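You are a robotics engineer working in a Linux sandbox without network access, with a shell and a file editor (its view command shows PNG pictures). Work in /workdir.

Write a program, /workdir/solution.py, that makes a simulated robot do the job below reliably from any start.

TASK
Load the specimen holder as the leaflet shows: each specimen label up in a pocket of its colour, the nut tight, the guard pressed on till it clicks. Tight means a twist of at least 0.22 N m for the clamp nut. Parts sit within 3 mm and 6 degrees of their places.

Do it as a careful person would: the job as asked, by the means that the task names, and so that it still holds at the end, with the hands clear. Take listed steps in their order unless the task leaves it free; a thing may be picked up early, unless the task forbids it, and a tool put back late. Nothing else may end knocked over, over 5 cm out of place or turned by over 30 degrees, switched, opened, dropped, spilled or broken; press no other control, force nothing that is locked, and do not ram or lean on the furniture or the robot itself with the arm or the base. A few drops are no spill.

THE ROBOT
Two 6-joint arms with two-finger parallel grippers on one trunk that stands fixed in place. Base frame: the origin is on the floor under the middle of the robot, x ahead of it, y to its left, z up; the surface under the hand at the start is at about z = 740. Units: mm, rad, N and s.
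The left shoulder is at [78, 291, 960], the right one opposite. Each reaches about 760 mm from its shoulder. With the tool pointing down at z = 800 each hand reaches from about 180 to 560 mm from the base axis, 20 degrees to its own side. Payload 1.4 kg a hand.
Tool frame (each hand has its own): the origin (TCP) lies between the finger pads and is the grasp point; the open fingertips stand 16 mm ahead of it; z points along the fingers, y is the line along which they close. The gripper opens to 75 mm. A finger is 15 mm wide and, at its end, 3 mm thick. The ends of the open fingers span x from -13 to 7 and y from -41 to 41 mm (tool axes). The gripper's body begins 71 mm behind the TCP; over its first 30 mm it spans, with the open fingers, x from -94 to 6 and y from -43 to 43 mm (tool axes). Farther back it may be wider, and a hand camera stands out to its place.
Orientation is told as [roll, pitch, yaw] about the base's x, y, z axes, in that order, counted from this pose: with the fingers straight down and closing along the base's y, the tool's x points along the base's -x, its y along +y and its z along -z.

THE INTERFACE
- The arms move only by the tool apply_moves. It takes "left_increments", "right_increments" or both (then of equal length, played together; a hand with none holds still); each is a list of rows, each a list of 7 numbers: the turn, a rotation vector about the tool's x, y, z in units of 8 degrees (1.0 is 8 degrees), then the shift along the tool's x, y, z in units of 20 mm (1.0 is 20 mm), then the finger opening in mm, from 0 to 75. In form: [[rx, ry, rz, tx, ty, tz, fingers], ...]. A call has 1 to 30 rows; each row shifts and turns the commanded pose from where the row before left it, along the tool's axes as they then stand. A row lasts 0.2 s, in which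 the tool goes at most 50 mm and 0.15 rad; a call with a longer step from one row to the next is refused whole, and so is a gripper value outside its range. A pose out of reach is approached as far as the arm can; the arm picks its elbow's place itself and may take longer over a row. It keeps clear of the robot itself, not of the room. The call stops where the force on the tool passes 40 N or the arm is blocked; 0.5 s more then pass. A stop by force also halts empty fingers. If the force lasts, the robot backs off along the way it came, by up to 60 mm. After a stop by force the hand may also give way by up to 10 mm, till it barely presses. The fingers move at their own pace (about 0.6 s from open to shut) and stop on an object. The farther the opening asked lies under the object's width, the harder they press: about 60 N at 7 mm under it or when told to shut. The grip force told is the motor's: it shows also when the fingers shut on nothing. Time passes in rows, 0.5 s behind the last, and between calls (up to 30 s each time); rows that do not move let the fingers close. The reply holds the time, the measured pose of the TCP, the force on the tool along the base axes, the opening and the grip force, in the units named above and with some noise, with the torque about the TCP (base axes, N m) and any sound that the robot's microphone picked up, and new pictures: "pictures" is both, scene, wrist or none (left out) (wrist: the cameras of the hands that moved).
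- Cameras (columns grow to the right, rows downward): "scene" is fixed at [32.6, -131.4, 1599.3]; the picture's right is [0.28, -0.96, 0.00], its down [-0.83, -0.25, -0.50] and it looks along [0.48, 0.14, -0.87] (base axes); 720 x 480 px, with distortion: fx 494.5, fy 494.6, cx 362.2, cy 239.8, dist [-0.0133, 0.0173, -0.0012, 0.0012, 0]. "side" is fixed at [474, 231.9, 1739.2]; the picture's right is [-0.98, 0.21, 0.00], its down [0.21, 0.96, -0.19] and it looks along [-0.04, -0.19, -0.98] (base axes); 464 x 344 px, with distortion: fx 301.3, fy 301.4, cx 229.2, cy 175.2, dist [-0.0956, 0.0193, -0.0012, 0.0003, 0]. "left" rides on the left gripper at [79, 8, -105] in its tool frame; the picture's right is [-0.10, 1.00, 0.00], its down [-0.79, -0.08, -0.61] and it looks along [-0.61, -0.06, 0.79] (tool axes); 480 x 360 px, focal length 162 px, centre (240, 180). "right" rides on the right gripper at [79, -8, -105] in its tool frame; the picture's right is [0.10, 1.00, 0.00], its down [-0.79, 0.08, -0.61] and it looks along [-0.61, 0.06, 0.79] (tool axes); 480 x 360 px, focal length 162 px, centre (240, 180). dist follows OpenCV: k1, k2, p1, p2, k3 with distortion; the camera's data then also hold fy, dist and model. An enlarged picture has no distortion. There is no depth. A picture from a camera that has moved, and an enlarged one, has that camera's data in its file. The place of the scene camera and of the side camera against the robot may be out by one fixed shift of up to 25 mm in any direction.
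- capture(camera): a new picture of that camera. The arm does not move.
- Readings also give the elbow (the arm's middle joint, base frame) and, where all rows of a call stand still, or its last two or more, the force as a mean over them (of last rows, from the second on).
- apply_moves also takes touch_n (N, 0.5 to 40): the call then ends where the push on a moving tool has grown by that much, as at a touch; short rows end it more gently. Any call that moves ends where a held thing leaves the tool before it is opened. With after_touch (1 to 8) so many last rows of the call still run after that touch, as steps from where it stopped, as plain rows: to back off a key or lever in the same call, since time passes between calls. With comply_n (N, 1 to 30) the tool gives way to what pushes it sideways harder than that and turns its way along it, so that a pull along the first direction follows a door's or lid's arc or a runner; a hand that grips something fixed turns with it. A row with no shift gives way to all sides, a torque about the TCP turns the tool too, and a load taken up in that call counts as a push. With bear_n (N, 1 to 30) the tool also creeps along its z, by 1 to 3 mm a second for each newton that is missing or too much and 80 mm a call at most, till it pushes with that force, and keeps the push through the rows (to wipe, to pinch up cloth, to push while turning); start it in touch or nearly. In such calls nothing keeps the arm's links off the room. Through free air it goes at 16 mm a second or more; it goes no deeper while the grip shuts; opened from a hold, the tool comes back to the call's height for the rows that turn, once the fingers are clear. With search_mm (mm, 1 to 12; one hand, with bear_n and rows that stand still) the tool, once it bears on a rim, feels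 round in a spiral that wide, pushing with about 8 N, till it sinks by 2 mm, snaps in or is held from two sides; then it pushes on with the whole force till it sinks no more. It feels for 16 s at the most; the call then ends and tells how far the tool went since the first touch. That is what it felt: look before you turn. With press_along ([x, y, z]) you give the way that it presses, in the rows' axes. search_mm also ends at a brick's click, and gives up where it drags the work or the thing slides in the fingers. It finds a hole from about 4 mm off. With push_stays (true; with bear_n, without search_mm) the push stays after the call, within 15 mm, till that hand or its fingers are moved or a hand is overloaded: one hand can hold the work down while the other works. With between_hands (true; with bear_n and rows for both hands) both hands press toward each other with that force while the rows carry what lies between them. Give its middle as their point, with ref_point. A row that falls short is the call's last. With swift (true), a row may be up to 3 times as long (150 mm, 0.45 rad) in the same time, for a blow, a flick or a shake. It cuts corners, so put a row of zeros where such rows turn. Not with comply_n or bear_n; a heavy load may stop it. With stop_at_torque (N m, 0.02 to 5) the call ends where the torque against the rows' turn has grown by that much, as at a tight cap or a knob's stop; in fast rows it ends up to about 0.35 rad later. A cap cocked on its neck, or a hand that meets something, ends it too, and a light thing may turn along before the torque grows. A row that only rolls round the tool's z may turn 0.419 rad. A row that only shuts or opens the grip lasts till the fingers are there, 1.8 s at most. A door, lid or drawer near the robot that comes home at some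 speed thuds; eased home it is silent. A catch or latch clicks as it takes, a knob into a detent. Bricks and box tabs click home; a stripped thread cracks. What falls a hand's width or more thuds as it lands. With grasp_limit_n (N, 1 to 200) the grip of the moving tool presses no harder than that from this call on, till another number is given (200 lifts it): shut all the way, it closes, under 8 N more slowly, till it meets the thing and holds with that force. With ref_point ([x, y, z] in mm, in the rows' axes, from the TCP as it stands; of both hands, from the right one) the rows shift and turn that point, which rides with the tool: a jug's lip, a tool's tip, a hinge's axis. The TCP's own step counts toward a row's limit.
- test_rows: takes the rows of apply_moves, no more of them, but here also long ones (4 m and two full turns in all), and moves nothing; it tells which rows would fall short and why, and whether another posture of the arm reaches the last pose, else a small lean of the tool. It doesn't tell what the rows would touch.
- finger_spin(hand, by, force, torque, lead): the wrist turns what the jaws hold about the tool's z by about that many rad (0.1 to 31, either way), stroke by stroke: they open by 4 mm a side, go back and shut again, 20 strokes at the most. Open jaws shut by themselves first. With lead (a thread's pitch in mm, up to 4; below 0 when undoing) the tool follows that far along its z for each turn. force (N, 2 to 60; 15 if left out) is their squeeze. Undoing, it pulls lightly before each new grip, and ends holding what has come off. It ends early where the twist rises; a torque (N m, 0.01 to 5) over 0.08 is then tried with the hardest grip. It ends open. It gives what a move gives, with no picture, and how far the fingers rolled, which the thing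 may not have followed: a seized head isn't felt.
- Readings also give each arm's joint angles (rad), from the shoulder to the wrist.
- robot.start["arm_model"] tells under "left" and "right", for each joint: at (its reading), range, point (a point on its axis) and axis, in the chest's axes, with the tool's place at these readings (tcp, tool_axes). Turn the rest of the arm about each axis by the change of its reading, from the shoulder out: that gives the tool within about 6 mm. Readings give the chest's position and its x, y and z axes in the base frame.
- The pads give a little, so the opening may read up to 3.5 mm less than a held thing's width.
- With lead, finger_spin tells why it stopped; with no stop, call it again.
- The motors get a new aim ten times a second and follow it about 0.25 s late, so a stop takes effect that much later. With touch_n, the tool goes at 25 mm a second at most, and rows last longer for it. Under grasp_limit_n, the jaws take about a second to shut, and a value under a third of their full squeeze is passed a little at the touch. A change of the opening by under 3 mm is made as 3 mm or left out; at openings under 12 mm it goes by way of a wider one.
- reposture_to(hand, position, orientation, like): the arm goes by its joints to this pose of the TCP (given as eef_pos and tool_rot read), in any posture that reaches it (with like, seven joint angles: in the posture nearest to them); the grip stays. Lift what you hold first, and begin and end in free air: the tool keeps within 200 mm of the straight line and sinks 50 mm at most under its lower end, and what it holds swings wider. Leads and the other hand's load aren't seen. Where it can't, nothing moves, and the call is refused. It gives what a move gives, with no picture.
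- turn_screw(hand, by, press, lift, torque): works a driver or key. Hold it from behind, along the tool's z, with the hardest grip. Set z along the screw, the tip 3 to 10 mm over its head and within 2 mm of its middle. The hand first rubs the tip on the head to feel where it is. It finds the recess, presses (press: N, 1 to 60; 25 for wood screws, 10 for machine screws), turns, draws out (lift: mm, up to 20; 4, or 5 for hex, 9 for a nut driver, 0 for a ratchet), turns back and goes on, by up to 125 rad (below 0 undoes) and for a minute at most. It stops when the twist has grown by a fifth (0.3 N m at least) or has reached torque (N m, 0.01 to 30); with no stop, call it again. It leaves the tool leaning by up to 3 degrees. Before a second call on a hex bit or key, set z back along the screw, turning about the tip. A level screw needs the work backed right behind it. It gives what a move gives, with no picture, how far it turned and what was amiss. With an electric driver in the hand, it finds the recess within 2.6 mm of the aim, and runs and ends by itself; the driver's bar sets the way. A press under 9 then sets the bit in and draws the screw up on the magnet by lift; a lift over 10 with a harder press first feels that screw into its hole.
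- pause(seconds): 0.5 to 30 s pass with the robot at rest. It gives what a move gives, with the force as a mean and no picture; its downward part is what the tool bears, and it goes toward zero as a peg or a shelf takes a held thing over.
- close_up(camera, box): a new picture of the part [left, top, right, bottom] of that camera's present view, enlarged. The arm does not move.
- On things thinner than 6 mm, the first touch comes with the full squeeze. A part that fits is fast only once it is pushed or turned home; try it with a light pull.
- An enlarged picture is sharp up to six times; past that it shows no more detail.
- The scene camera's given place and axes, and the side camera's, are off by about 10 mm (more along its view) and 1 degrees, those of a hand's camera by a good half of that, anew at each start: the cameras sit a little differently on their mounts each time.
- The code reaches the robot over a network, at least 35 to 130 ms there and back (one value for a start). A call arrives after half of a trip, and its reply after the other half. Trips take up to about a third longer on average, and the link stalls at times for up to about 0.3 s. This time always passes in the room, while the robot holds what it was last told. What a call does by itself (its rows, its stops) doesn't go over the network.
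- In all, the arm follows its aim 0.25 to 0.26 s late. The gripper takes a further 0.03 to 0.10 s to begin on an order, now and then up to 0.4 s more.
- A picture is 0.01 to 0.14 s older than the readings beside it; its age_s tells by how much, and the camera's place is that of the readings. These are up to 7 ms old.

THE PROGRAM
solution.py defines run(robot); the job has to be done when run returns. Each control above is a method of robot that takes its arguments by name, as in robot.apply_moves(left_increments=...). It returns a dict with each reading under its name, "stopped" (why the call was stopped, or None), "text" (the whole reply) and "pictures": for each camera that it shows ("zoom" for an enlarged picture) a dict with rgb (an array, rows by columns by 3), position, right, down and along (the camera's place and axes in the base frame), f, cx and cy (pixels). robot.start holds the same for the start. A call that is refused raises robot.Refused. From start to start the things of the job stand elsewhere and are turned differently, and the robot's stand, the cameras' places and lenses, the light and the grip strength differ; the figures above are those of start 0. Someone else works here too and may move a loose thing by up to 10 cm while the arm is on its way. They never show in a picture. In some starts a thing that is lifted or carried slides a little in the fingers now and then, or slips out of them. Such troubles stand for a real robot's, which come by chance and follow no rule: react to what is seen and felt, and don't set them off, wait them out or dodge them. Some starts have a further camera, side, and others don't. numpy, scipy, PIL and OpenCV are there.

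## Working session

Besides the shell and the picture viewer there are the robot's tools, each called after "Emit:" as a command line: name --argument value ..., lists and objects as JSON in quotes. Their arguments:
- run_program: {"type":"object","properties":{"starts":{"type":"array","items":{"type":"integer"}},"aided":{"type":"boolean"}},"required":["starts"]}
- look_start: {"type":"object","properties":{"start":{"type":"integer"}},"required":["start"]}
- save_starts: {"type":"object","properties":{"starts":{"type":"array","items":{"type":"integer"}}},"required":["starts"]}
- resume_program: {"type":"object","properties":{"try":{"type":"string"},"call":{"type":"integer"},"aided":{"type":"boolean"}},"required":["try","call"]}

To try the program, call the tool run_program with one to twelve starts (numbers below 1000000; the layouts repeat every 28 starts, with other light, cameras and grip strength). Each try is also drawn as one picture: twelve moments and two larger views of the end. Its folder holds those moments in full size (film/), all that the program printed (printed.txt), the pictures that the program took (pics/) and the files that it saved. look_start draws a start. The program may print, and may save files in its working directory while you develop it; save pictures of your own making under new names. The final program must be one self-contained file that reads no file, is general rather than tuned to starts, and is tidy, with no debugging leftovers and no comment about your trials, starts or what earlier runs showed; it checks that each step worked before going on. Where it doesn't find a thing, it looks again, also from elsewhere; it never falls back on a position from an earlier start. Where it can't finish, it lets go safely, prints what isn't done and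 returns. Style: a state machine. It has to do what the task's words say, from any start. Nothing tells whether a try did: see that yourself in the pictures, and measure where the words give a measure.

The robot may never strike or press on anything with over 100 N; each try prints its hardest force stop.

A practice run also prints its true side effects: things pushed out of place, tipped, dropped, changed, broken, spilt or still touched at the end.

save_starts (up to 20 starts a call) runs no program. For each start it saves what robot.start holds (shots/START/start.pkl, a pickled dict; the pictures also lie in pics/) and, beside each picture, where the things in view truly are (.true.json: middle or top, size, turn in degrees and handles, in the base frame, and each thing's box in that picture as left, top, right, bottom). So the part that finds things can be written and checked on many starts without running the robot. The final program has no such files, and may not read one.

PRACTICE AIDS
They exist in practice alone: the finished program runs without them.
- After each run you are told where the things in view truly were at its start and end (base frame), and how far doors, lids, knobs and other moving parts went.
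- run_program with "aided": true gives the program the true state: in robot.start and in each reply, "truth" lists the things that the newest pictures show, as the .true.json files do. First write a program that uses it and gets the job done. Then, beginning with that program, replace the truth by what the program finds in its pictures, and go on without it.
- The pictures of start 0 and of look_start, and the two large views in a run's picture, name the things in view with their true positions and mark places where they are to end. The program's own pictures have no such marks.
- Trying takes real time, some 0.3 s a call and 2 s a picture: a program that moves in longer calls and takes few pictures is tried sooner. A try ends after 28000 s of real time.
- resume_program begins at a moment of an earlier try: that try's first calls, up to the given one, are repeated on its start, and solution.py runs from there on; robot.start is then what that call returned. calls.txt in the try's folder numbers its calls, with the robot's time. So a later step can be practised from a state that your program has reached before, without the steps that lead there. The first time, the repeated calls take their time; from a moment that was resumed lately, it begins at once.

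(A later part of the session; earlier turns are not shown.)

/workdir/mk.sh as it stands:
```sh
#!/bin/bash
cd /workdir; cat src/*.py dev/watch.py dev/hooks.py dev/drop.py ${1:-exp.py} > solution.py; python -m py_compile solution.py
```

View /workdir/runs/042_start1011/film.png

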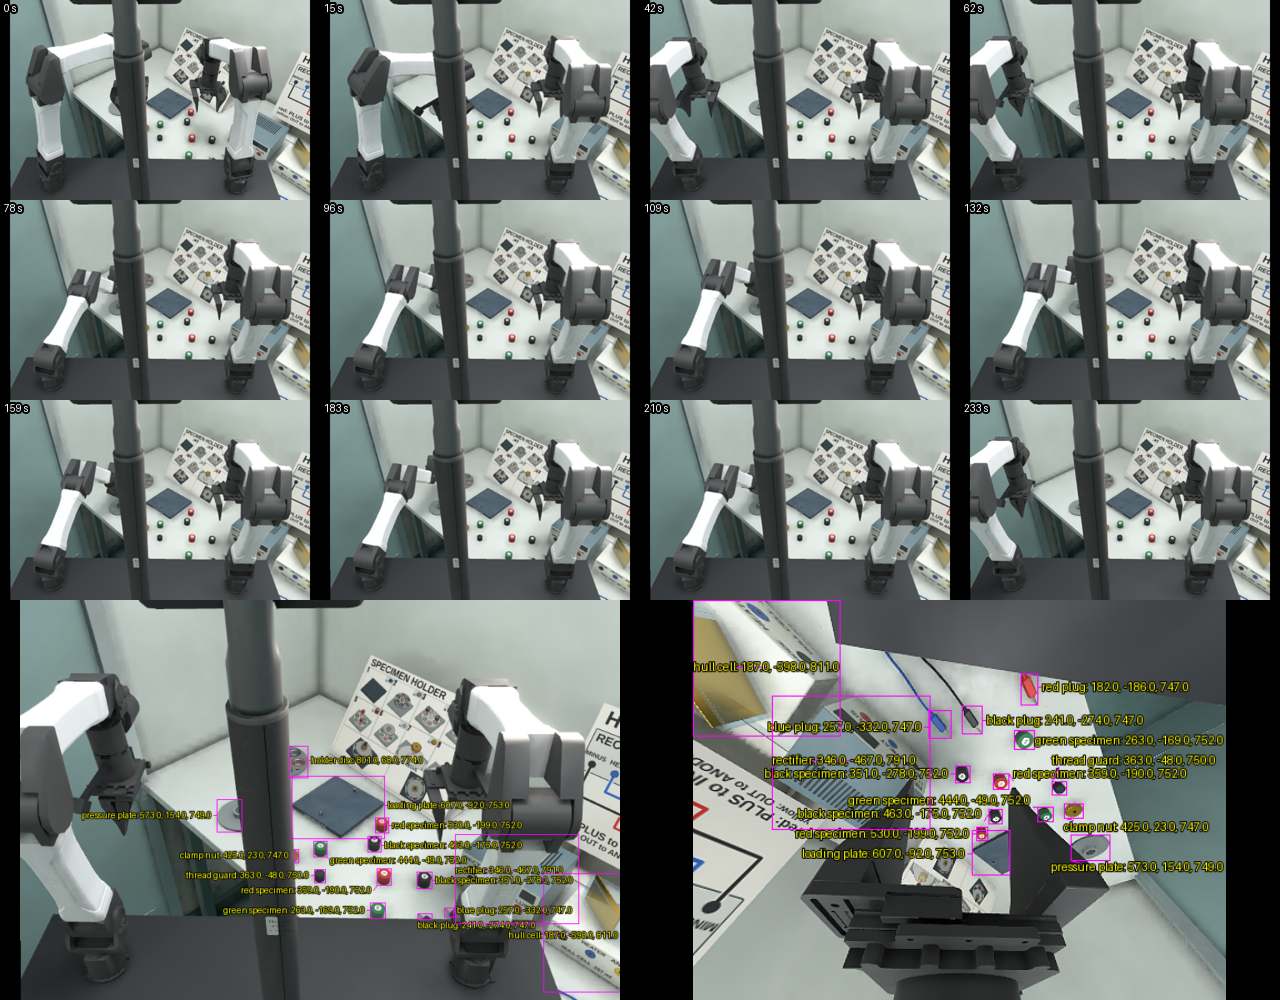

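```bash
cd /workdir; cat runs/042_start1011/calls.txt | awk '{printf "%s:%s:%s ", $1,$2,substr($4,1,5)}'; echo; ls runs/042_start1011/pics | grep png | tr '\n' ' '; echo; cat /tmp/d1.py; cat dev/hooks.py | cut -c1-220
```

```text
1:0.9:repos 2:1.7:repos 3:5.1:apply 4:7.7:apply 5:7.8:captu 6:9.7:captu 7:14.8:apply 8:14.9:captu 9:15.0:close 10:21.1:apply 11:24.4:apply 12:24.4:captu 13:24.6:close 14:42.0:apply 15:48.2:apply 16:48.3:close 17:50.0:repos 18:52.0:apply 19:54.7:apply 20:54.8:captu 21:62.0:apply 22:62.1:captu 23:63.4:captu 24:72.5:apply 25:72.6:close 26:75.3:apply 27:75.4:close 28:77.6:apply 29:79.8:apply 30:81.8:apply 31:83.9:apply 32:85.9:apply 33:88.0:apply 34:89.6:apply 35:96.3:apply 36:102.9:apply 37:108.3:apply 38:109.3:apply 39:111.3:apply 40:113.8:apply 41:113.9:captu 42:120.1:apply 43:120.2:captu 44:122.1:captu 45:132.2:apply 46:132.3:close 47:134.8:apply 48:134.9:close 49:137.1:apply 50:139.3:apply 51:140.9:apply 52:147.8:apply 53:154.5:apply 54:159.3:apply 55:160.3:apply 56:162.3:apply 57:164.8:apply 58:164.9:captu 59:171.2:apply 60:171.3:captu 61:173.1:captu 62:183.2:apply 63:183.3:close 64:186.1:apply 65:186.2:close 66:188.3:apply 67:190.3:apply 68:192.3:apply 69:194.4:apply 70:196.6:apply 71:198.6:apply 72:200.6:apply 73:202.7:apply 74:203.6:repos 75:210.3:apply 76:216.9:apply 77:219.5:apply 78:220.5:apply 79:222.6:apply 80:225.0:apply 81:225.1:captu 82:231.3:apply 83:231.4:captu 84:233.0:captu 
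000_left.png 000_right.png 000_scene.png 000_side.png 006_scene.png 007_side.png 010_left.png 011_zoom.png 015_right.png 016_zoom.png 021_zoom.png 026_left.png 029_scene.png 030_side.png 033_zoom.png 035_zoom.png 055_left.png 058_scene.png 059_side.png 062_zoom.png 064_zoom.png 077_left.png 080_scene.png 081_side.png 084_zoom.png 086_zoom.png 105_left.png 107_scene.png 108_side.png 
import sys,os,pickle
os.makedirs('/tmp/f1',exist_ok=True); os.chdir('/tmp/f1')
exec(compile(open('/workdir/solution.py').read(),'solution.py','exec'))
run_='035_start3'; log=pickle.load(open(f'/workdir/runs/{run_}/rec.pkl','rb'))
def reply(n):
    c=dict(log[n][2]); c['pictures']={k:dict(p,rgb=cv2.imdecode(p['rgb'],1)) for k,p in c['pictures'].items()}; return c
class Fake:
    Refused=Exception; start=reply(0); n=0
r=Recorder(Fake()); job=_restore(f'/workdir/runs/{run_}/ck0013.pkl',r); w=job.world
d=w.one('disc'); print(w.arms['left'].chain.points)
for xy in ((792,133),(826,39),(850,60),(870,133),(880,180)):
  for yaw in (48,63,78):
    d.place.value=standing(*xy,740,rad(yaw)); P=Planner(w,d); arm,poses=P.drag()
    print(xy,yaw,'pick',P.picking(P.source),'drag',len(poses),[ (np.degrees(np.arccos(-T[2,2])).round(),(P.source@T)[:3,3].round()) for T in poses[::5]])
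arm=w.arms['left']; print(arm.chain.limits.round(2), np.abs(arm.chain.links), arm.chain.wrist)
hand=hand_points(0.0)
for tilt in range(45,91,5):
  for roll in (0,90,180):
    best=None
    for R in np.arange(650,820,2.0):
        b=rad(-20); tip=np.array([60+R*np.cos(b),300+R*np.sin(b),740])
        T=tool_pose(np.zeros(3),b,rad(tilt),rad(roll)); T=shifted(T,tip+[0,0,10]-T[:3,:3]@[0,0,16])
        q=arm.chain.solve(T)
        if q is not None and arm.chain.margin(q)>0.01: best=R,q.round(2),(carry(T,hand[0])[:,2]-740).min().round(),(carry(T,hand[0][hand[0][:,2]<-10])[:,2]-740).min().round()
    print(tilt,roll,best)
# development only: recording, overlays, truth comparison
import pickle as _pk, os as _os, traceback as _tb
np.set_printoptions(precision=1, suppress=True, linewidth=200)
_NAME={'loading plate':'plate','holder disc':'disc','black specimen':'black','green specimen':'green','red specimen':'red','pressure plate':'pressure plate','clamp nut':'nut','thread guard':'guard'}
class Recorder:
    def __init__(s,robot):
        s.robot,s.start,s.Refused,s.log,s.n,s.truth,s.t=robot,robot.start,robot.Refused,[],0,[],0
        s.keep('start',{},robot.start)
    def keep(s,name,k,r):
        c=dict(r); c['pictures']={n:dict(p,rgb=cv2.imencode('.png',np.asarray(p['rgb'],np.uint8))[1]) for n,p in (r.get('pictures') or {}).items()}
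        s.log.append((name,k,c)); s.t=r.get('t',s.t)
        if r.get('truth'): s.truth=r['truth']
        if 'stop_at_torque' in k: s.lastM=r[[x for x in k if x.endswith('increments')][0][:-10]+'wrist_torque'][2]
        if name!='start':
            for key in ('sound','heard','sounds'):
                if r.get(key): print(f'  [{s.n}] {key}:',r[key])
            if r.get('stopped'): print(f'  [{s.n}] stopped:',r['stopped'][:90])
            for l in r.get('text','').split('\n'):
                if 'out of reach' in l: print(f'  [{s.n}] short:',l[-110:])
    def __getattr__(s,name):
        def call(**k):
            s.n+=1; r=getattr(s.robot,name)(**k); s.keep(name,k,r); return r
        return call
    def save(s):
        _pk.dump(s.log,open('rec.pkl','wb'))
_D={'fits':[],'view':None,'n':0,'robot':None,'save':True}
def _flush():
    v=_D['view']
    if v is not None and _D['save']:
        k=1.5 if v.width<600 else 1.0
        im=np.ascontiguousarray((255*(v.rgb[:,:,::-1]/255.)**0.7).astype(np.uint8))
        cs=cv2.findContours(v.hidden.copy(),cv2.RETR_LIST,cv2.CHAIN_APPROX_NONE)[0]; cv2.drawContours(im,cs,-1,(255,120,0),1)
        im=cv2.resize(im,None,fx=k,fy=k,interpolation=cv2.INTER_CUBIC)
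        for f,took in _D['fits']:
            if f.count<10: continue
            rows,uv,normal=f.lay_out(); sh=v.shows(uv); rows,uv,normal=rows[sh],uv[sh],normal[sh]
            if len(rows)<2: continue
            pl,st=f.candidates(rows,uv,normal,3)
            for p,ok in zip(uv,((np.abs(pl)<1.5)&(st>0)).any(1)):
                cv2.circle(im,tuple(np.rint(((p.clip(-999,1999)+0.5)*k-0.5)*8).astype(int)),9,((255,255,0) if ok else (255,0,255)) if took else ((0,200,255) if ok else (0,0,255)),-1,cv2.LINE_AA,3)
        if v.camera.arm: im=np.ascontiguousarray(im[::-1,::-1])
        cv2.putText(im,f"{_D['n']} {v.camera.name}",(4,16),0,0.55,(0,255,255),2)
        cv2.imwrite(f"o{_D['n']:03d}.jpg",im,[cv2.IMWRITE_JPEG_QUALITY,88])
    _D['view'],_D['fits']=None,[]
def _wrap(cls,name):
    def deco(f):
        old=getattr(cls,name); setattr(cls,name,lambda self,*a,**k: f(old,self,*a,**k))
    return deco
@_wrap(World,'look')
def _(old,self,*a,**k):
    _flush(); v=old(self,*a,**k); _D['view'],_D['n']=v,self.robot.n; return v
@_wrap(World,'take')
def _(old,self,view,predict,unknowns,fit,size,period=2*np.pi,trial=False):
    if not trial: _D['fits'].append((fit,True)); _D['took']=fit
    r=old(self,view,predict,unknowns,fit,size,period,trial)
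    if trial: _D['chi']=r
    return r
@_wrap(Fit,'refine')
def _(old,self,*a,**k):
    _D['last']=self; return old(self,*a,**k)
@_wrap(World,'measure')
def _(old,self,view,part,*a,**k):
    T0=inv(view.camera.pose())@part.pose(); _D['last']=None; ok=old(self,view,part,*a,**k); f=_D['took'] if ok else _D['last']
    if not ok and f is not None: _D['fits'].append((f,False))
    d=view.T[:3,:3]@((inv(view.camera.pose())@part.pose())[:3,3]-T0[:3,3])
    print(f"  [{_D['n']}] {part.name}{'(held)' if part.held else ''}{'(up)' if part.kind is UPTURNED_NUT else ''}: "+(f"sup {f.support:.2f} n {f.count} " if f is not None else '')+(f"chi {_D['chi']:.0f} moved {d}" if ok 
    return ok
@_wrap(World,'calibrate')
def _(old,self,arm):
    m=self.cameras[arm.hand].mount; p=m.value.copy(); ok=old(self,arm)
    if not ok: _D['fits'].append((_D['last'],False))
    print(f"  [{_D['n']}] fingers {arm.hand} sup {_D['last'].support:.2f} mount {m.value[:3,3]} turn {np.degrees(rotv(p[:3,:3].T@m.value[:3,:3]))}")
    return ok
def report(world):
    best=world.known()
    for p in world.parts:
        T=p.pose(); print(f"PART {p.name} {T[:3,3]} yaw {np.degrees(yaw_of(T)):.1f} seen {len(p.sightings)}{'' if p in best else ' (spare)'}")
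    print('pins',[p.pin_votes.round(2).tolist() for p in world.parts if p.name=='plate'],'missing',world.missing())

def _off(arm,goal,point):
    T=arm.tool(); return f"{carry(T,point)-carry(goal,point)} {np.degrees(norm(rotv(T[:3,:3]@goal[:3,:3].T))):.1f}deg"
@_wrap(Arm,'settle')
def _(old,self,goal,point,*a,**k):
    n=self.robot.n; b=_off(self,goal,point); r=old(self,goal,point,*a,**k)
    print(f"  [{self.robot.n}] settle {b}"+(f" -> {_off(self,goal,point)} in {self.robot.n-n}" if self.robot.n>n else '')); return r
@_wrap(Hands,'reach_for')
def _(old,self,part,move):
    print(f"PICK {part.name} {part.pose()[:2,3]} {move.arm.hand} grip {move.grip} tilt {np.degrees(move.tilt):.0f} az {np.degrees(move.azimuth):.0f} cost {move.cost:.1f} final {move.to=='seat'} t {self.world.robot.t:.0f}
    old(self,part,move)
@_wrap(Hands,'drag')
def _(old,self,arm,part,poses):
    print(f"PICK drag {part.pose()[:2,3]} {arm.hand} {len(poses)} poses tilt {np.degrees(np.arccos(-poses[0][2,2])):.0f}"); old(self,arm,part,poses)
@_wrap(Hands,'bear_down')
def _(old,self,part,target,*a,**k):
    r=old(self,part,target,*a,**k); D=inv(target)@part.pose()
    print(f"  [{self.world.robot.n}] pressed {a}: off {part.pose()[:3,3]-target[:3,3]} lean {np.degrees(lean_of(D)):.1f} F {part.parent.force()}"); return r
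@_wrap(Arm,'press')
def _(old,self,force):
    z=self.tool()[2,3]; old(self,force)
    if force: print(f"  [{self.robot.n}] press {force}: dz {self.tool()[2,3]-z:.1f} F {self.force()}")
class _Saver(_pk.Pickler):
    def persistent_id(s,o):
        if isinstance(o,Recorder): return ('robot',)
        if isinstance(o,Kind): return ('kind',([k for k,v in KINDS.items() if v is o]+['up'])[0])
        if isinstance(o,type) and globals().get(o.__name__) is o and o.__name__!='Rotation': return ('class',o.__name__)
        if isinstance(o,View): return ('lens',[n for n,c in _D['job'].world.cameras.items() if c.lens is o][0])
        if isinstance(o,dict) and o.get('pictures'): return ('reply',{k:v for k,v in o.items() if k!='pictures'})
def _checkpoint(job,name):
    if not _D['save']: return
    st=job.state; job.state=name
    with open(f"ck{job.world.robot.n:04d}.pkl",'wb') as f: _Saver(f).dump(job)
    job.state=st
def _restore(path,r):
    f=open(path,'rb'); start=_pk.load(open(_os.path.dirname(path)+'/start.pkl','rb')); _pk.dump(start,open('start.pkl','wb'))
    class L(_pk.Unpickler):
        def persistent_load(s,p): return {'robot':lambda:r,'kind':lambda:KINDS.get(p[1],UPTURNED_NUT),'class':lambda:globals()[p[1]],'lens':lambda:View(start['pictures'][p[1]]),'reply':lambda:p[1]}[p[0]]()
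    job=L(f).load(); job.move and not hasattr(job.move,'to') and setattr(job.move,'to','seat' if job.move.final else 'rest'); job.state=getattr(job,job.state); r.n=int(path[-8:-4]); return job
def _trace(name):
    old=getattr(Job,name)
    def state(self):
        r=self.world.robot
        if name in CHECKPOINTS: _checkpoint(self,name)
        if name not in QUIET: print(f"== {name} [{r.n}] t {r.t:.0f}")
        _n0=len(self.twists)
        try: nxt=old(self)
        except Trouble: raise
        except Exception: print('EXC',_tb.format_exc()[-900:].replace('\n','\n  ')); raise
        if name=='search' and nxt.__name__=='take_stock' and self.arm is None: report(self.world)
        if name=='turn_nut': print(f"  [{r.n}] stroke turns {self.turns:.2f} z {self.part.place.value[2,3]:.1f} twists {self.twists[_n0:]} last {r.lastM}")
        if name=='reach_nut': print(f"  stroke tilt {np.degrees(self.stroke.tilt):.0f} az {np.degrees(self.stroke.azimuths[[0,-1]])}")
        if name=='check': print('  seated',self.part.name,self.part.place.value[:3,3]-self.seat.place,np.degrees(lean_of(self.part.place.value)).round(1))
        return nxt
    state.__name__=name; setattr(Job,name,state)
CHECKPOINTS=('choose','place'); QUIET=('take_stock','choose','plan','pick','place','check','insert','turn_nut','swing_back','push_home','release')
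for _n,_f in list(vars(Job).items()):
    if callable(_f) and _f.__code__.co_argcount==1 and _n not in('run','marks','open_seats') and not _n.startswith('_'): _trace(_n)
def dev_run(robot,limit=2400,resume=None,tweak=None):
    import sys,io
    dog=_watchdog(limit); r=_D['robot']=Recorder(robot); t0=time.process_time(); out=sys.stdout; log=sys.stdout=io.StringIO()
    try:
        if resume: job=_restore(resume,r)
        else:
            job=Job(r)
            if _D['save']: _pk.dump({'pictures':{k:dict(v) for k,v in robot.start['pictures'].items()}},open('start.pkl','wb'))
        _D['job']=job
        if tweak: tweak(job)
        job.run()
    except BaseException: print('CRASH',_tb.format_exc()[-1200:])
    finally:
        sys.stdout=out; dog.cancel(); _flush(); r.save(); text=log.getvalue(); open('log.txt','w').write(text)
        if 'CRASH' in text: print(text[text.index('CRASH'):])
        print('\n'.join([l for l in text.split('\n') if l[:1].isalpha() and not l.startswith(('PICK','PART','pins','STROKE','CRASH'))][-14:]))
        print(f'calls {r.n} t {r.t:.0f} cpu {time.process_time()-t0:.0f}')
```

```bash
cd /workdir/runs/042_start1011/pics && python /workdir/tools/mont.py /tmp/m1.png 4 0.75 021_zoom.png 026_left.png 033_zoom.png 035_zoom.png 055_left.png 062_zoom.png 064_zoom.png 077_left.png 084_zoom.png 086_zoom.png 105_left.png 108_side.png; cat 035_zoom.json; ls ../film; cat /workdir/src/e_arm.py
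```

```text
{"position": [624.4, 42.1, 792.9], "right": [-0.4089, 0.4062, -0.8172], "down": [-0.1663, 0.8473, 0.5044], "along": [0.8973, 0.3422, -0.2789], "f": 364.0, "cx": 243.4, "cy": 302.8, "age_s": 0.131}00_0s.png
01_15s.png
02_42s.png
03_62s.png
04_78s.png
05_96s.png
06_109s.png
07_132s.png
08_159s.png
09_183s.png
10_210s.png
11_233s.png
# ----------------------------------------------------------------------------
# The arms
# ----------------------------------------------------------------------------

JOINTS = [0, 1, 3, 4, 5, 6]
STIFFNESS = np.array([80.0, 80.0, 80.0, 10.0, 10.0, 10.0]) * 1000      # N mm / rad
FRICTION_LAG = np.array([4.5, 10.0, 17.0, 20.5, 15.0, 13.0]) / 1000    # rad that a joint trails its aim
RIPPLE = np.array([3.0, 4.5, 5.0, 3.0, 2.0, 2.3]) / 1000               # how that varies from place to place
STICK_SLIP = np.array([1.5, 2.8, 5.0, 4.0, 2.0, 2.2]) / 1000
BACKLASH = rad([0.17, 0.07, 0.01, 0.03, 0.14, 0.07])
JOINT_PLAY = rad([0.1, 0.15, 0.15, 0.25, 0.2, 0.2])


class Trouble(Exception):
    """A step did not work out."""


class Chain:
    """Kinematics of one arm: a vertical axis, three parallel ones, and a wrist of two."""

    def __init__(self, start, hand):
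        model = start["arm_model"][hand]
        chest = from_axes(start["chest axes"], start["chest position"])
        self.q0, self.limits = np.array(model["at"])[JOINTS], np.array(model["range"])[JOINTS]
        self.points = carry(chest, np.array(model["point"])[JOINTS])
        self.axes = np.array([unit(chest[:3, :3] @ a) for a in np.array(model["axis"])[JOINTS]])
        self.T0 = chest @ from_axes(model["tool_axes"], model["tcp"])
        along = np.linalg.lstsq(self.axes[4:].T, self.points[5] - self.points[4], rcond=None)[0]
        wrist = self.points[4] + along[0] * self.axes[4]
        self.wrist = carry(inv(self.T0), wrist)
        outward = cross(self.axes[1], UP)
        self.heading = heading(outward)
        flat = [complex((p - self.points[0]) @ outward, p[2]) for p in (*self.points[1:4], wrist)]
        self.links = np.diff([0] + flat)
        way = np.sign(cross(self.T0[:3, 2], self.axes[1]) @ self.axes[4])
        self.wrist_axis = way * complex(self.axes[4] @ outward, self.axes[4][2])

    def frames(self, q):
        """The tool's pose, and each joint's axis and a point on it."""
        R, p, axes, points = np.eye(3), np.zeros(3), [], []
        for axis, point, angle in zip(self.axes, self.points, q - self.q0):
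            axes.append(R @ axis)
            points.append(R @ point + p)
            R = R @ rotm(axis * angle)
            p = points[-1] - R @ point
        return pose(R, p) @ self.T0, np.array(axes), np.array(points)

    def tool(self, q):
        return self.frames(q)[0]

    def jacobian(self, q, point):
        """How a point of the tool turns (rows 0 to 2) and shifts (3 to 5) with the joints."""
        T, axes, points = self.frames(q)
        return np.vstack([axes.T, cross(axes, carry(T, point) - points).T])

    def solve(self, T):
        """Joint angles for a tool pose, elbow up; None if it is too far."""
        wrist = carry(T, self.wrist)
        bearing = heading(wrist - self.points[0])
        outward = np.array([np.cos(bearing), np.sin(bearing), 0.0])
        axis = cross(T[:3, 2], [-outward[1], outward[0], 0.0])
        pitch = np.angle(complex(axis @ outward, axis[2]) / self.wrist_axis)
        shoulder, upper, fore, last = self.links
        span = complex((wrist - self.points[0]) @ outward, wrist[2]) - last * np.exp(1j * pitch) - shoulder
        cosine = (abs(span) ** 2 + abs(upper) ** 2 - abs(fore) ** 2) / (2 * abs(span) * abs(upper))
        if abs(cosine) >= 1:
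            return None
        elbow = abs(upper) * np.exp(1j * (np.angle(span) + np.arccos(cosine)))
        raised, bent = np.angle(elbow / upper), np.angle((span - elbow) / fore)
        dq = np.array([wrap(bearing - self.heading) * self.axes[0][2], -raised, raised - bent, bent - pitch, 0, 0])
        rest = (rotm(self.axes[0] * dq[0]) @ rotm(self.axes[1] * -pitch)).T @ T[:3, :3] @ self.T0[:3, :3].T
        dq[4] = angle_about(self.axes[4], self.axes[5], rest @ self.axes[5])
        dq[5] = angle_about(self.axes[5], self.axes[4], rotm(self.axes[4] * dq[4]).T @ rest @ self.axes[4])
        q = self.q0 + dq
        q[5] = wrap(q[5])
        return q

    def margin(self, q):
        """How far the joints are from their limits and the elbow from being stretched."""
        return min((q - self.limits[:, 0]).min(), (self.limits[:, 1] - q).min(), 0.5 * (q[2] - 0.46))


class Arm:
    """One arm. Poses are true ones, as far as the filter knows them; q is what the motors read."""

    def __init__(self, robot, hand, belief):
        self.robot, self.hand, self.belief = robot, hand, belief
        self.chain = Chain(robot.start, hand)
        self.base = belief.add(pose(position=self.chain.points[0]), [0.004, 0.015, 0.004, 12, 5, 3])
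        self.offsets = belief.add(np.zeros(6), rad([0.6, 0.8, 0.8, 3.0, 2.5, 1.5]))
        self.play = belief.add(np.zeros(6), JOINT_PLAY)
        self.unknowns = [self.base, self.offsets, self.play]
        self.q, self.slack = self.chain.q0.copy(), np.zeros(6)
        self.lag = np.zeros((6, 3))
        self.lag_doubt = np.array([np.diag([0.003, 0.001 + 0.12 * lag, ripple]) ** 2
                                   for lag, ripple in zip(FRICTION_LAG, RIPPLE)])
        self.load, self.sounds = 0.0, []
        self.read(robot.start)
        self.aim, self.side, self.jaws = self.q.copy(), np.zeros(6), 75.0

    def read(self, reply):
        self.reply, self.opening = reply, reply[self.hand + "_opening"]
        self.sounds += [reply["heard"]] if reply.get("heard") else []
        self.told = pose(Rotation.from_euler("xyz", reply[self.hand + "_tool_rot"]).as_matrix() @ POINTING_DOWN,
                         reply[self.hand + "_eef_pos"])
        q = np.array(reply[self.hand + "_joint angles"], float)[JOINTS]
        T = self.chain.tool(q)
        miss = np.append(rotv(self.told[:3, :3] @ T[:3, :3].T), self.told[:3, 3] - T[:3, 3])
        weights = np.repeat([2000.0, 10.0], 3)
        J = self.chain.jacobian(q, np.zeros(3)) * weights[:, None]
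        q = q + np.linalg.solve(J.T @ J + 2e6 * np.eye(6), J.T @ (weights * miss))
        keep = np.exp(-np.abs(q - self.q) / 0.15)
        self.play.value = self.play.value * keep
        self.belief.loosen(self.play, JOINT_PLAY * np.sqrt(1 - keep ** 2), keep)
        self.slack = np.clip(self.slack + self.q - q, -BACKLASH, BACKLASH)
        self.q = q

    def error(self):
        return self.offsets.value + self.play.value + self.slack

    def footing(self):
        return self.base.value @ pose(position=-self.chain.points[0])

    def tool(self, q=None):
        return self.footing() @ self.chain.tool((self.q if q is None else q) + self.error())

    def pose(self):
        return self.tool()

    def solve(self, T, margin=0.0):
        """The readings at which the tool is truly at T; None if that is out of reach."""
        q = self.chain.solve(inv(self.footing()) @ T)
        if q is not None and self.chain.margin(q - self.error()) >= margin:
            return q - self.error()
        return None

    def force(self):
        return np.array(self.reply.get(self.hand + "_mean force", self.reply[self.hand + "_ft_force"]), float)

    def resync(self):
        """Gives the robot a known commanded pose, one that just holds the arm where it is."""
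        self.side = np.zeros(6)
        self.aim = self.q + self.lead(self.q)
        T = self.chain.tool(self.aim)
        turn = Rotation.from_matrix(T[:3, :3] @ POINTING_DOWN).as_euler("xyz")
        try:
            self.read(self.robot.reposture_to(hand=self.hand, position=T[:3, 3].tolist(), orientation=turn.tolist(),
                                              like=list(self.reply[self.hand + "_joint angles"])))
        except self.robot.Refused:
            self.aim = self.q.copy()

    def send(self, aims, **options):
        """Commands the joints through aims, a row each; returns why the robot ended the move early, or None."""
        rows, last = [], self.chain.tool(self.aim)
        for aim in aims:
            D = inv(last) @ self.chain.tool(aim)
            parts = 1 + int(max(norm(D[:3, 3]) / 42, norm(rotv(D[:3, :3])) / 0.13, np.abs(aim - self.aim).max() / 0.25))
            for k in range(1, parts + 1):
                T = self.chain.tool(self.aim + (aim - self.aim) * k / parts)
                D, last = inv(last) @ T, T
                rows.append([*(rotv(D[:3, :3]) / rad(8)).tolist(), *(D[:3, 3] / 20).tolist(), float(self.jaws)])
            self.aim = aim
        for first in range(0, len(rows), 30):
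            self.read(self.robot.apply_moves(**{self.hand + "_increments": rows[first:first + 30]}, **options))
            reason = self.reply["stopped"] or ("a row fell short" if "out of reach" in self.reply["text"] else None)
            if reason:
                self.resync()
                return reason
        return None

    def give(self, q, force):
        """The extra aim that makes the tool exert a force."""
        return self.chain.jacobian(q, np.zeros(3))[3:].T @ force / STIFFNESS

    def lead(self, q):
        """How far the aims must be ahead of the joints, for the friction and the load.
        The shoulder's friction grows with the reach."""
        lever = self.give(q, UP)
        lead = self.load * lever + self.lag[:, 0] + self.side * (FRICTION_LAG + self.lag[:, 1]) + self.lag[:, 2]
        lead[1] += (1.3 - 3.9 * self.side[1]) * lever[1] - 0.0035
        return lead

    def aims_for(self, path):
        """Aims with which the joints follow the path, and which of them it moves."""
        aims, last, asked = [], self.q, np.zeros(6, bool)
        keep = np.exp(-norm(path[-1] - self.q) / 0.5)
        self.lag[:, 2] *= keep
        self.lag_doubt *= np.outer([1, 1, keep], [1, 1, keep])
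        self.lag_doubt[:, 2, 2] += (1 - keep ** 2) * RIPPLE ** 2
        for q in path:
            moving = np.abs(q - last) > 0.0008
            self.side = np.where(moving, np.sign(q - last), self.side)
            last, asked = np.where(moving, q, last), asked | moving
            aims.append(np.clip(np.where(asked, q + self.lead(q), self.aim), *(self.chain.limits + [0.01, -0.01]).T))
        return aims, asked

    def follow(self, path):
        """Moves through free air along a path of joint angles.
        A loaded arm that trails far may be told that it is blocked when it is all but there."""
        aims, asked = self.aims_for(path)
        easing = [self.aim + share * (aims[0] - self.aim) for share in (0.55, 0.75, 0.9)] if len(path) < 3 else []
        stopped = self.send(easing + aims + aims[-1:] * 3)
        there = norm((self.tool() - self.tool(path[-1]))[:3, 3]) < 25
        if stopped and not (self.load and there and "blocked" in stopped):
            raise Trouble(f"the {self.hand} arm was stopped: {stopped}")
        if not stopped and not self.stretched():
            self.learn_friction(asked)

    def push_along(self, path, force, **options):
        """Follows a path while pressing down; returns why the robot stopped, or None."""
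        aims = [aim + self.give(q, -force * UP) for aim, q in zip(self.aims_for(path)[0], path)]
        return self.send(aims + aims[-1:] * 2, **options)

    def stretched(self):
        """Whether the elbow is so nearly straight that the arm follows badly and is slow to come to rest."""
        return min(self.q[2], self.aim[2]) < 0.64

    def learn_friction(self, asked):
        surprise = self.aim - self.q - self.lead(self.q)
        for j in np.flatnonzero(asked):
            h, P = np.array([1.0, self.side[j], 1.0]), self.lag_doubt[j]
            gain = P @ h / max(h @ P @ h + STICK_SLIP[j] ** 2, surprise[j] ** 2 / 4)
            self.lag[j] += gain * surprise[j]
            P -= np.outer(gain, h @ P)

    def joint_path(self, q, start=None, pace=30.0):
        start = self.q if start is None else start
        places = [self.chain.tool(start + (q - start) * s)[:3, 3] for s in np.linspace(0, 1, 5)]
        count = 1 + int(max(norm(np.diff(places, axis=0), axis=1).sum(), 300 * np.abs(q - start).max()) / pace)
        return [start + (q - start) * (k + 1) / count for k in range(count)]

    def miss(self, goal, point):
        T = self.tool()
        return np.append(rotv(goal[:3, :3] @ T[:3, :3].T), carry(goal, point) - carry(T, point))

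    def correction(self, goal, point, weights):
        """The step of the fewest joints that brings a tool point to its goal, given that each joint moves in jerks."""
        miss = weights * self.miss(goal, point)
        J = weights[:, None] * self.chain.jacobian(self.q + self.error(), point)
        best, cost = np.zeros(6), miss @ miss
        for choice in range(1, 64):
            use = (choice >> np.arange(6)) & 1 > 0
            step = np.zeros(6)
            step[use] = np.linalg.solve(J[:, use].T @ J[:, use] + 400 * np.eye(use.sum()), J[:, use].T @ miss)
            jerks = STICK_SLIP * use * np.where(step * self.side < 0, [1, 1, 2.2, 1.6, 1, 1], 1)
            left = np.sum((miss - J @ step) ** 2) + np.sum((J * jerks) ** 2)
            if left < cost and self.chain.margin(self.q + step) > 0:
                best, cost = step, left
        return best

    def settle(self, goal, point, across=0.8, upward=2.0, turn=0.025, rounds=4):
        """Corrects the pose until a tool point is within the given distances of its goal; returns what is left."""
        weights = 1 / np.array([turn, turn, turn, across, across, upward])
        for _ in range(rounds):
            step = self.correction(goal, point, weights)
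            miss = weights * self.miss(goal, point)
            if max(norm(miss[:3]), norm(miss[3:5]), abs(miss[5])) < 1 or not step.any():
                break
            self.follow(self.joint_path(self.q + step, pace=15.0))
        return self.miss(goal, point)[3:]

    def press(self, force):
        """Makes the tool press down with this force, or with none, from where it stands."""
        self.side = np.zeros(6)
        aim = self.q + self.lead(self.q) + self.give(self.q, -force * UP)
        self.send([self.aim + share * (aim - self.aim) for share in ((0.35, 0.7, 1, 1, 1) if force else (1, 1))])

    def grip(self, opening, **options):
        self.jaws = float(np.clip(opening, 0, 75))
        self.send([self.aim], **options)


def tool_pose(position, bearing, tilt, roll=0.0):
    """The tool pointing down, then tilted toward the bearing and rolled about its own axis."""
    return pose(rotm([0, 0, bearing]) @ rotm([0, -tilt, 0]) @ POINTING_DOWN @ rotm([0, 0, roll]), position)
```

View /tmp/m1.png

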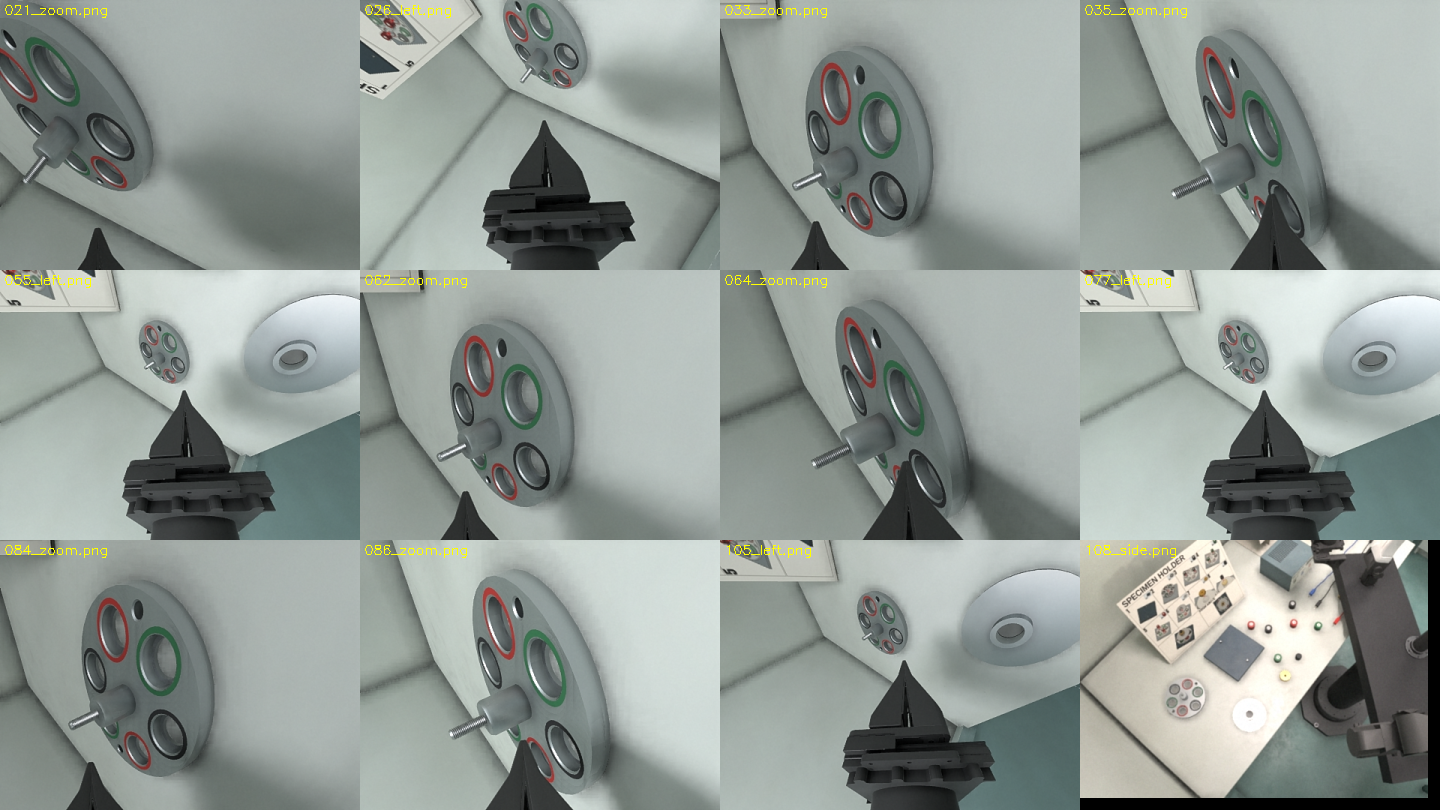

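```bash
cd /workdir && cat exp.py && ./mk.sh exp.py && python /tmp/d1.py 2>&1 | tail -52; sed -n 1,38p src/d_parts.py | grep -v "^$" | head -40
```

```text
def run(robot):
    dev_run(robot)
 [ 306.3   76.7 1131.2]]
(792, 133) 48 pick inf drag 11 [(np.float64(58.0), array([738., 170., 763.])), (np.float64(48.0), array([695., 147., 764.])), (np.float64(35.0), array([652., 124., 765.]))]
(792, 133) 63 pick inf drag 11 [(np.float64(52.0), array([731., 159., 763.])), (np.float64(45.0), array([688., 137., 764.])), (np.float64(40.0), array([644., 114., 765.]))]
(792, 133) 78 pick inf drag 11 [(np.float64(52.0), array([727., 147., 763.])), (np.float64(48.0), array([683., 125., 764.])), (np.float64(40.0), array([640., 102., 765.]))]
(826, 39) 48 pick inf drag 0 []
(826, 39) 63 pick inf drag 0 []
(826, 39) 78 pick inf drag 0 []
(850, 60) 48 pick inf drag 0 []
(850, 60) 63 pick inf drag 0 []
(850, 60) 78 pick inf drag 0 []
(870, 133) 48 pick inf drag 0 []
(870, 133) 63 pick inf drag 0 []
(870, 133) 78 pick inf drag 0 []
(880, 180) 48 pick inf drag 0 []
(880, 180) 63 pick inf drag 0 []
(880, 180) 78 pick inf drag 0 []
[[-2.6  3. ]
 [-1.5  2.1]
 [ 0.   3. ]
 [-1.5  1.5]
 [ 0.   3.1]
 [-2.1  2.1]] [960.2 264.  252.2  74.1] [ -44.    -0.  -166.3]
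45 0 (np.float64(682.0), array([ 0.3,  1.4,  0.5,  0.4,  1.6, -0. ]), np.float64(5.0), np.float64(27.0))
45 90 (np.float64(710.0), array([ 0.4,  1.5,  0.5,  0.3,  1.6, -1.5]), np.float64(8.0), np.float64(22.0))
45 180 None
50 0 (np.float64(700.0), array([ 0.3,  1.5,  0.5,  0.3,  1.6, -0. ]), np.float64(5.0), np.float64(19.0))
50 90 (np.float64(724.0), array([ 0.4,  1.5,  0.5,  0.2,  1.6, -1.5]), np.float64(8.0), np.float64(19.0))
50 180 None
55 0 (np.float64(716.0), array([ 0.3,  1.5,  0.5,  0.2,  1.6, -0. ]), np.float64(4.0), np.float64(5.0))
55 90 (np.float64(736.0), array([ 0.4,  1.6,  0.5,  0.1,  1.6, -1.5]), np.float64(8.0), np.float64(13.0))
55 180 None
60 0 (np.float64(730.0), array([ 0.3,  1.5,  0.5,  0.1,  1.6, -0. ]), np.float64(-10.0), np.float64(-10.0))
60 90 (np.float64(746.0), array([ 0.4,  1.6,  0.5, -0. ,  1.6, -1.5]), np.float64(5.0), np.float64(5.0))
60 180 None
65 0 (np.float64(742.0), array([ 0.3,  1.6,  0.5, -0.1,  1.6,  0. ]), np.float64(-25.0), np.float64(-25.0))
65 90 (np.float64(752.0), array([ 0.4,  1.6,  0.5, -0.1,  1.6, -1.5]), np.float64(-2.0), np.float64(-2.0))
65 180 None
70 0 (np.float64(750.0), array([ 0.3,  1.6,  0.5, -0.2,  1.6,  0. ]), np.float64(-40.0), np.float64(-40.0))
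70 90 (np.float64(756.0), array([ 0.4,  1.7,  0.5, -0.3,  1.6, -1.6]), np.float64(-10.0), np.float64(-10.0))
70 180 None
75 0 (np.float64(758.0), array([ 0.3,  1.6,  0.5, -0.3,  1.6,  0. ]), np.float64(-55.0), np.float64(-55.0))
75 90 (np.float64(756.0), array([ 0.4,  1.7,  0.5, -0.4,  1.6, -1.6]), np.float64(-17.0), np.float64(-17.0))
75 180 None
80 0 (np.float64(762.0), array([ 0.3,  1.7,  0.5, -0.4,  1.6,  0. ]), np.float64(-69.0), np.float64(-69.0))
80 90 (np.float64(754.0), array([ 0.4,  1.8,  0.5, -0.5,  1.6, -1.6]), np.float64(-24.0), np.float64(-24.0))
80 180 None
85 0 (np.float64(762.0), array([ 0.3,  1.7,  0.5, -0.6,  1.6,  0. ]), np.float64(-82.0), np.float64(-82.0))
85 90 (np.float64(750.0), array([ 0.4,  1.8,  0.5, -0.7,  1.6, -1.6]), np.float64(-31.0), np.float64(-31.0))
85 180 None
90 0 (np.float64(760.0), array([ 0.3,  1.8,  0.5, -0.7,  1.6,  0. ]), np.float64(-95.0), np.float64(-95.0))
90 90 (np.float64(742.0), array([ 0.4,  1.9,  0.5, -0.8,  1.6, -1.6]), np.float64(-38.0), np.float64(-38.0))
90 180 None
# ----------------------------------------------------------------------------
# The parts. Each has its origin in the middle of its underside, z up; the plate's
# pins and the disc's holes lie on their x axes.
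# ----------------------------------------------------------------------------
PLATE_HALF, PLATE_TOP, PIN_TOP, PIN_OFFSET = 85.0, 16.0, 26.0, 65.0
DISC_RADIUS, DISC_TOP, POST_TOP, STUD_TOP = 75.0, 12.0, 42.0, 68.0
POCKETS = [(colour, 50 * np.array([np.cos(rad(a)), np.sin(rad(a))]))
           for colour, a in (("black", 90), ("black", 270), ("green", 150), ("green", 330), ("red", 30), ("red", 210))]
TINT = {"black": (LUM, 1), "green": (GREEN, -1), "red": (RED, -1)}
def steep(outline, height, angle=45.0, centre=(0.0, 0.0)):
    """Whether a level face is seen from more than so many degrees above."""
    return outline.eye[2] - height > norm(outline.eye[:2] - centre) * np.tan(rad(angle))
def specimen_shape(colour):
    channel, sign = TINT[colour]
    def shape(o):
        if steep(o, 24, 18):
            o.ring(7.0, 24.0, LUM, -1, count=28)
            o.ring(*((15.0, 23.0) if steep(o, 24) else (14.0, 24.0)), channel, sign, side="far")
        else:
            o.ring(14.0, 24.0, LUM, -1, side="near")
            if steep(o, 24, 6):
                o.ring(14.0, 24.0, LUM, 1, count=28, side="far")
        o.ring(15.0, 1.0, channel, sign, side="near")
        o.flanks(15.0, 1.0, 23.0, channel, sign)
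    return shape
def guard_shape(o):
    o.ring(*((12.0, 18.0) if steep(o, 21) else (9.0, 21.0)), LUM, 1, side="far")
    o.ring(12.0, 0.0, LUM, 1, side="near")
    o.flanks(12.0, 0.0, 18.0, LUM, 1)
```

Emit:
run_program --starts '[1011]' --aided true

```text
start 1011: the program ran to its end; ended at 238 s after 108 calls; force stops 0; side effects: none; picture: runs/043_start1011/film.png
truly, at the start (base frame, mm): loading plate middle [607.0, -92.0, 753.0], turned 47.0 degrees; holder disc middle [792.0, 133.0, 774.0], turned -44.0 degrees; black specimen middle [351.0, -278.0, 752.0], turned -8.0 degrees; green specimen middle [444.0, -49.0, 752.0], turned -1.0 degrees; red specimen middle [530.0, -199.0, 752.0], turned -120.0 degrees; black specimen middle [463.0, -175.0, 752.0], turned -171.0 degrees; green specimen middle [263.0, -169.0, 752.0], turned -179.0 degrees; red specimen middle [359.0, -190.0, 752.0], turned 120.0 degrees; pressure plate middle [573.0, 154.0, 749.0], turned 146.0 degrees; clamp nut middle [425.0, 23.0, 747.0], turned 148.0 degrees; thread guard middle [363.0, -48.0, 750.0], turned 6.0 degrees; black plug middle [241.0, -274.0, 747.0], turned 45.0 degrees; blue plug middle [257.0, -332.0, 747.0], turned 45.0 degrees; red plug middle [182.0, -186.0, 747.0], turned 45.0 degrees; rectifier middle [346.0, -467.0, 791.0], turned -135.0 degrees; hull cell middle [187.0, -598.0, 811.0], turned -135.0 degrees
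truly, at the end (base frame, mm): loading plate middle [607.0, -92.0, 753.0], turned 47.0 degrees; holder disc middle [518.0, -30.0, 791.0], turned -131.0 degrees; black specimen middle [351.0, -278.0, 752.0], turned -8.0 degrees; green specimen middle [436.0, -49.0, 752.0], turned -2.0 degrees; red specimen middle [530.0, -199.0, 752.0], turned -120.0 degrees; black specimen middle [463.0, -175.0, 752.0], turned -171.0 degrees; green specimen middle [263.0, -169.0, 752.0], turned -179.0 degrees; red specimen middle [359.0, -190.0, 752.0], turned 120.0 degrees; pressure plate middle [573.0, 154.0, 749.0], turned 146.0 degrees; clamp nut middle [425.0, 23.0, 747.0], turned 148.0 degrees; thread guard middle [363.0, -48.0, 750.0], turned 6.0 degrees; black plug middle [241.0, -274.0, 747.0], turned 45.0 degrees; blue plug middle [257.0, -332.0, 747.0], turned 45.0 degrees; red plug middle [182.0, -186.0, 747.0], turned 45.0 degrees; rectifier middle [346.0, -467.0, 791.0], turned -135.0 degrees; leaflet middle [758.0, -279.0, 873.0], turned -139.0 degrees
Trouble: the disc cannot be put there as it is held
Trouble: the disc cannot be put there as it is held
Trouble: the disc cannot be put there as it is held
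Trouble: the disc does not go home
Trouble: the disc cannot be put there as it is held
Trouble: the disc cannot be put there as it is held
Trouble: the disc cannot be put there as it is held
Trouble: the disc cannot be put there as it is held
Trouble: the disc cannot be put there as it is held
Trouble: the disc cannot be put there as it is held
Trouble: the disc cannot be put there as it is held
Trouble: the disc cannot be put there as it is held
Not done: disc, black, black, green, green, red, red, pressure plate, nut, guard, tightening the nut
calls 108 t 238 cpu 37
```

```bash
cd /workdir && grep -v "^PART" runs/043_start1011/log.txt | cut -c1-175 | head -130
```

```text
== survey [0] t 0
  [9] fingers left sup 1.00 mount [  75.7    2.9 -101.4] turn [ 0.5 -0.3 -0. ]
  [13] fingers right sup 0.92 mount [ 78.7 -11.3 -98.6] turn [0.3 0.4 0.2]
== search [13] t 25
pins [[0.0, 1.03]] missing []
== tidy [13] t 25
== drag [13] t 25
PICK drag [801.3 129.1] left 9 poses tilt 58
  [17] disc: sup 0.98 n 284 chi 2 moved [ 5.1 -1.9  7.3]
  [20] disc: sup 0.97 n 279 chi 9 moved [ 2.7 -0.8  0. ]
  [22] settle [ 6.1 -0.2 12.1] 1.6deg -> [ 1.9 -0.   4. ] 0.5deg in 2
  [27] settle [ 3.6 -0.6 11.4] 1.3deg -> [ 0.9 -0.3 -0.1] 0.2deg in 4
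  [28] press 7.0: dz -0.9 F [-4.4  0.7  5.5]
== search [32] t 92
== search [34] t 95
== search [37] t 101
PICK disc [744.9 132.4] left grip (8, 53) tilt 63 az 0 cost 63.8 final True t 101
  [40] disc: sup 0.96 n 139 chi 0 moved [0.7 0.1 1.6]
  [42] disc: sup 0.95 n 245 chi 2 moved [-1.5  0.1 -0.2]
  [42] settle [ 0.5  2.9 -2.1] 0.1deg
  [46] settle [-1.6 -0.3 -1.4] 0.5deg -> [ 0.6 -0.5  0.2] 0.4deg in 3
Trouble: the disc cannot be put there as it is held
== recover [47] t 126
== search [49] t 129
Trouble: the disc cannot be put there as it is held
== recover [49] t 129
== search [51] t 132
Trouble: the disc cannot be put there as it is held
== recover [51] t 132
== search [53] t 135
== put_back [53] t 135
== set_down [53] t 135
  [55] disc(held): sup 0.97 n 272 chi 0 moved [0.  0.  0.2]
  [60] settle [-6.2 -2.4 -2.6] 1.4deg -> [-0.3  1.   1.8] 1.0deg in 4
  [61] pressed (2.0,): off [-0.2  1.4  0.6] lean 0.1 F [-7.3  2.8  1.6]
PICK disc [714.8  71.4] left grip (8, 53) tilt 63 az 10 cost 57.8 final True t 156
  [68] disc: sup 0.97 n 187 chi 1 moved [ 1.1 -0.7  1.6]
  [71] disc: sup 0.96 n 253 chi 14 moved [ 3.1 -1.8  0.9]
  [71] settle [-0.1  1.4 -1.2] 0.9deg
  [72] settle [0.5 0.9 1.2] 0.3deg
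  [75] plate: sup 0.71 n 41 chi 11 moved [ 1.9 -0.1  1.8]
  [75] disc(held): sup 0.94 n 257 chi 303 moved [  6.8 -12.   -1.1]
  [78] plate: sup 0.75 n 53 chi 5 moved [-1.5 -1.4  0.9]
  [82] settle [ 6.5 -0.6  5.7] 1.0deg -> [-3.  -0.3 -2.6] 1.1deg in 4
  [83] pressed (): off [-20.9  14.9   9.9] lean 0.3 F [ 3.  -1.3 -0.1]
  [84] pressed (): off [-28.3  19.5   4.1] lean 0.8 F [ 2.4 -0.7 -1.9]
  [85] pressed (4.0,): off [-6.4  6.3 14. ] lean 0.8 F [-8.2  5.3 -3.8]
Trouble: the disc does not go home
== recover [85] t 204
== search [87] t 207
Trouble: the disc cannot be put there as it is held
== recover [87] t 207
== search [89] t 210
Trouble: the disc cannot be put there as it is held
== recover [89] t 210
== search [91] t 213
== put_back [91] t 213
== set_down [91] t 213
Trouble: the disc cannot be put there as it is held
== recover [91] t 213
== search [93] t 216
== set_down [93] t 216
Trouble: the disc cannot be put there as it is held
== recover [93] t 216
== finish [95] t 219
== put_back [95] t 219
== set_down [95] t 219
Trouble: the disc cannot be put there as it is held
== recover [95] t 219
== finish [97] t 222
== put_back [97] t 222
== set_down [97] t 222
Trouble: the disc cannot be put there as it is held
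== recover [97] t 222
== finish [99] t 225
== put_back [99] t 225
== set_down [99] t 225
Trouble: the disc cannot be put there as it is held
== recover [99] t 225
== finish [101] t 228
== put_back [101] t 228
== set_down [101] t 228
Trouble: the disc cannot be put there as it is held
== abandon [101] t 228
  [103] stopped: stopped in row 2 (left hand): the force on the tool changed by as much as was asked; the c
Not done: disc, black, black, green, green, red, red, pressure plate, nut, guard, tightening the nut
```

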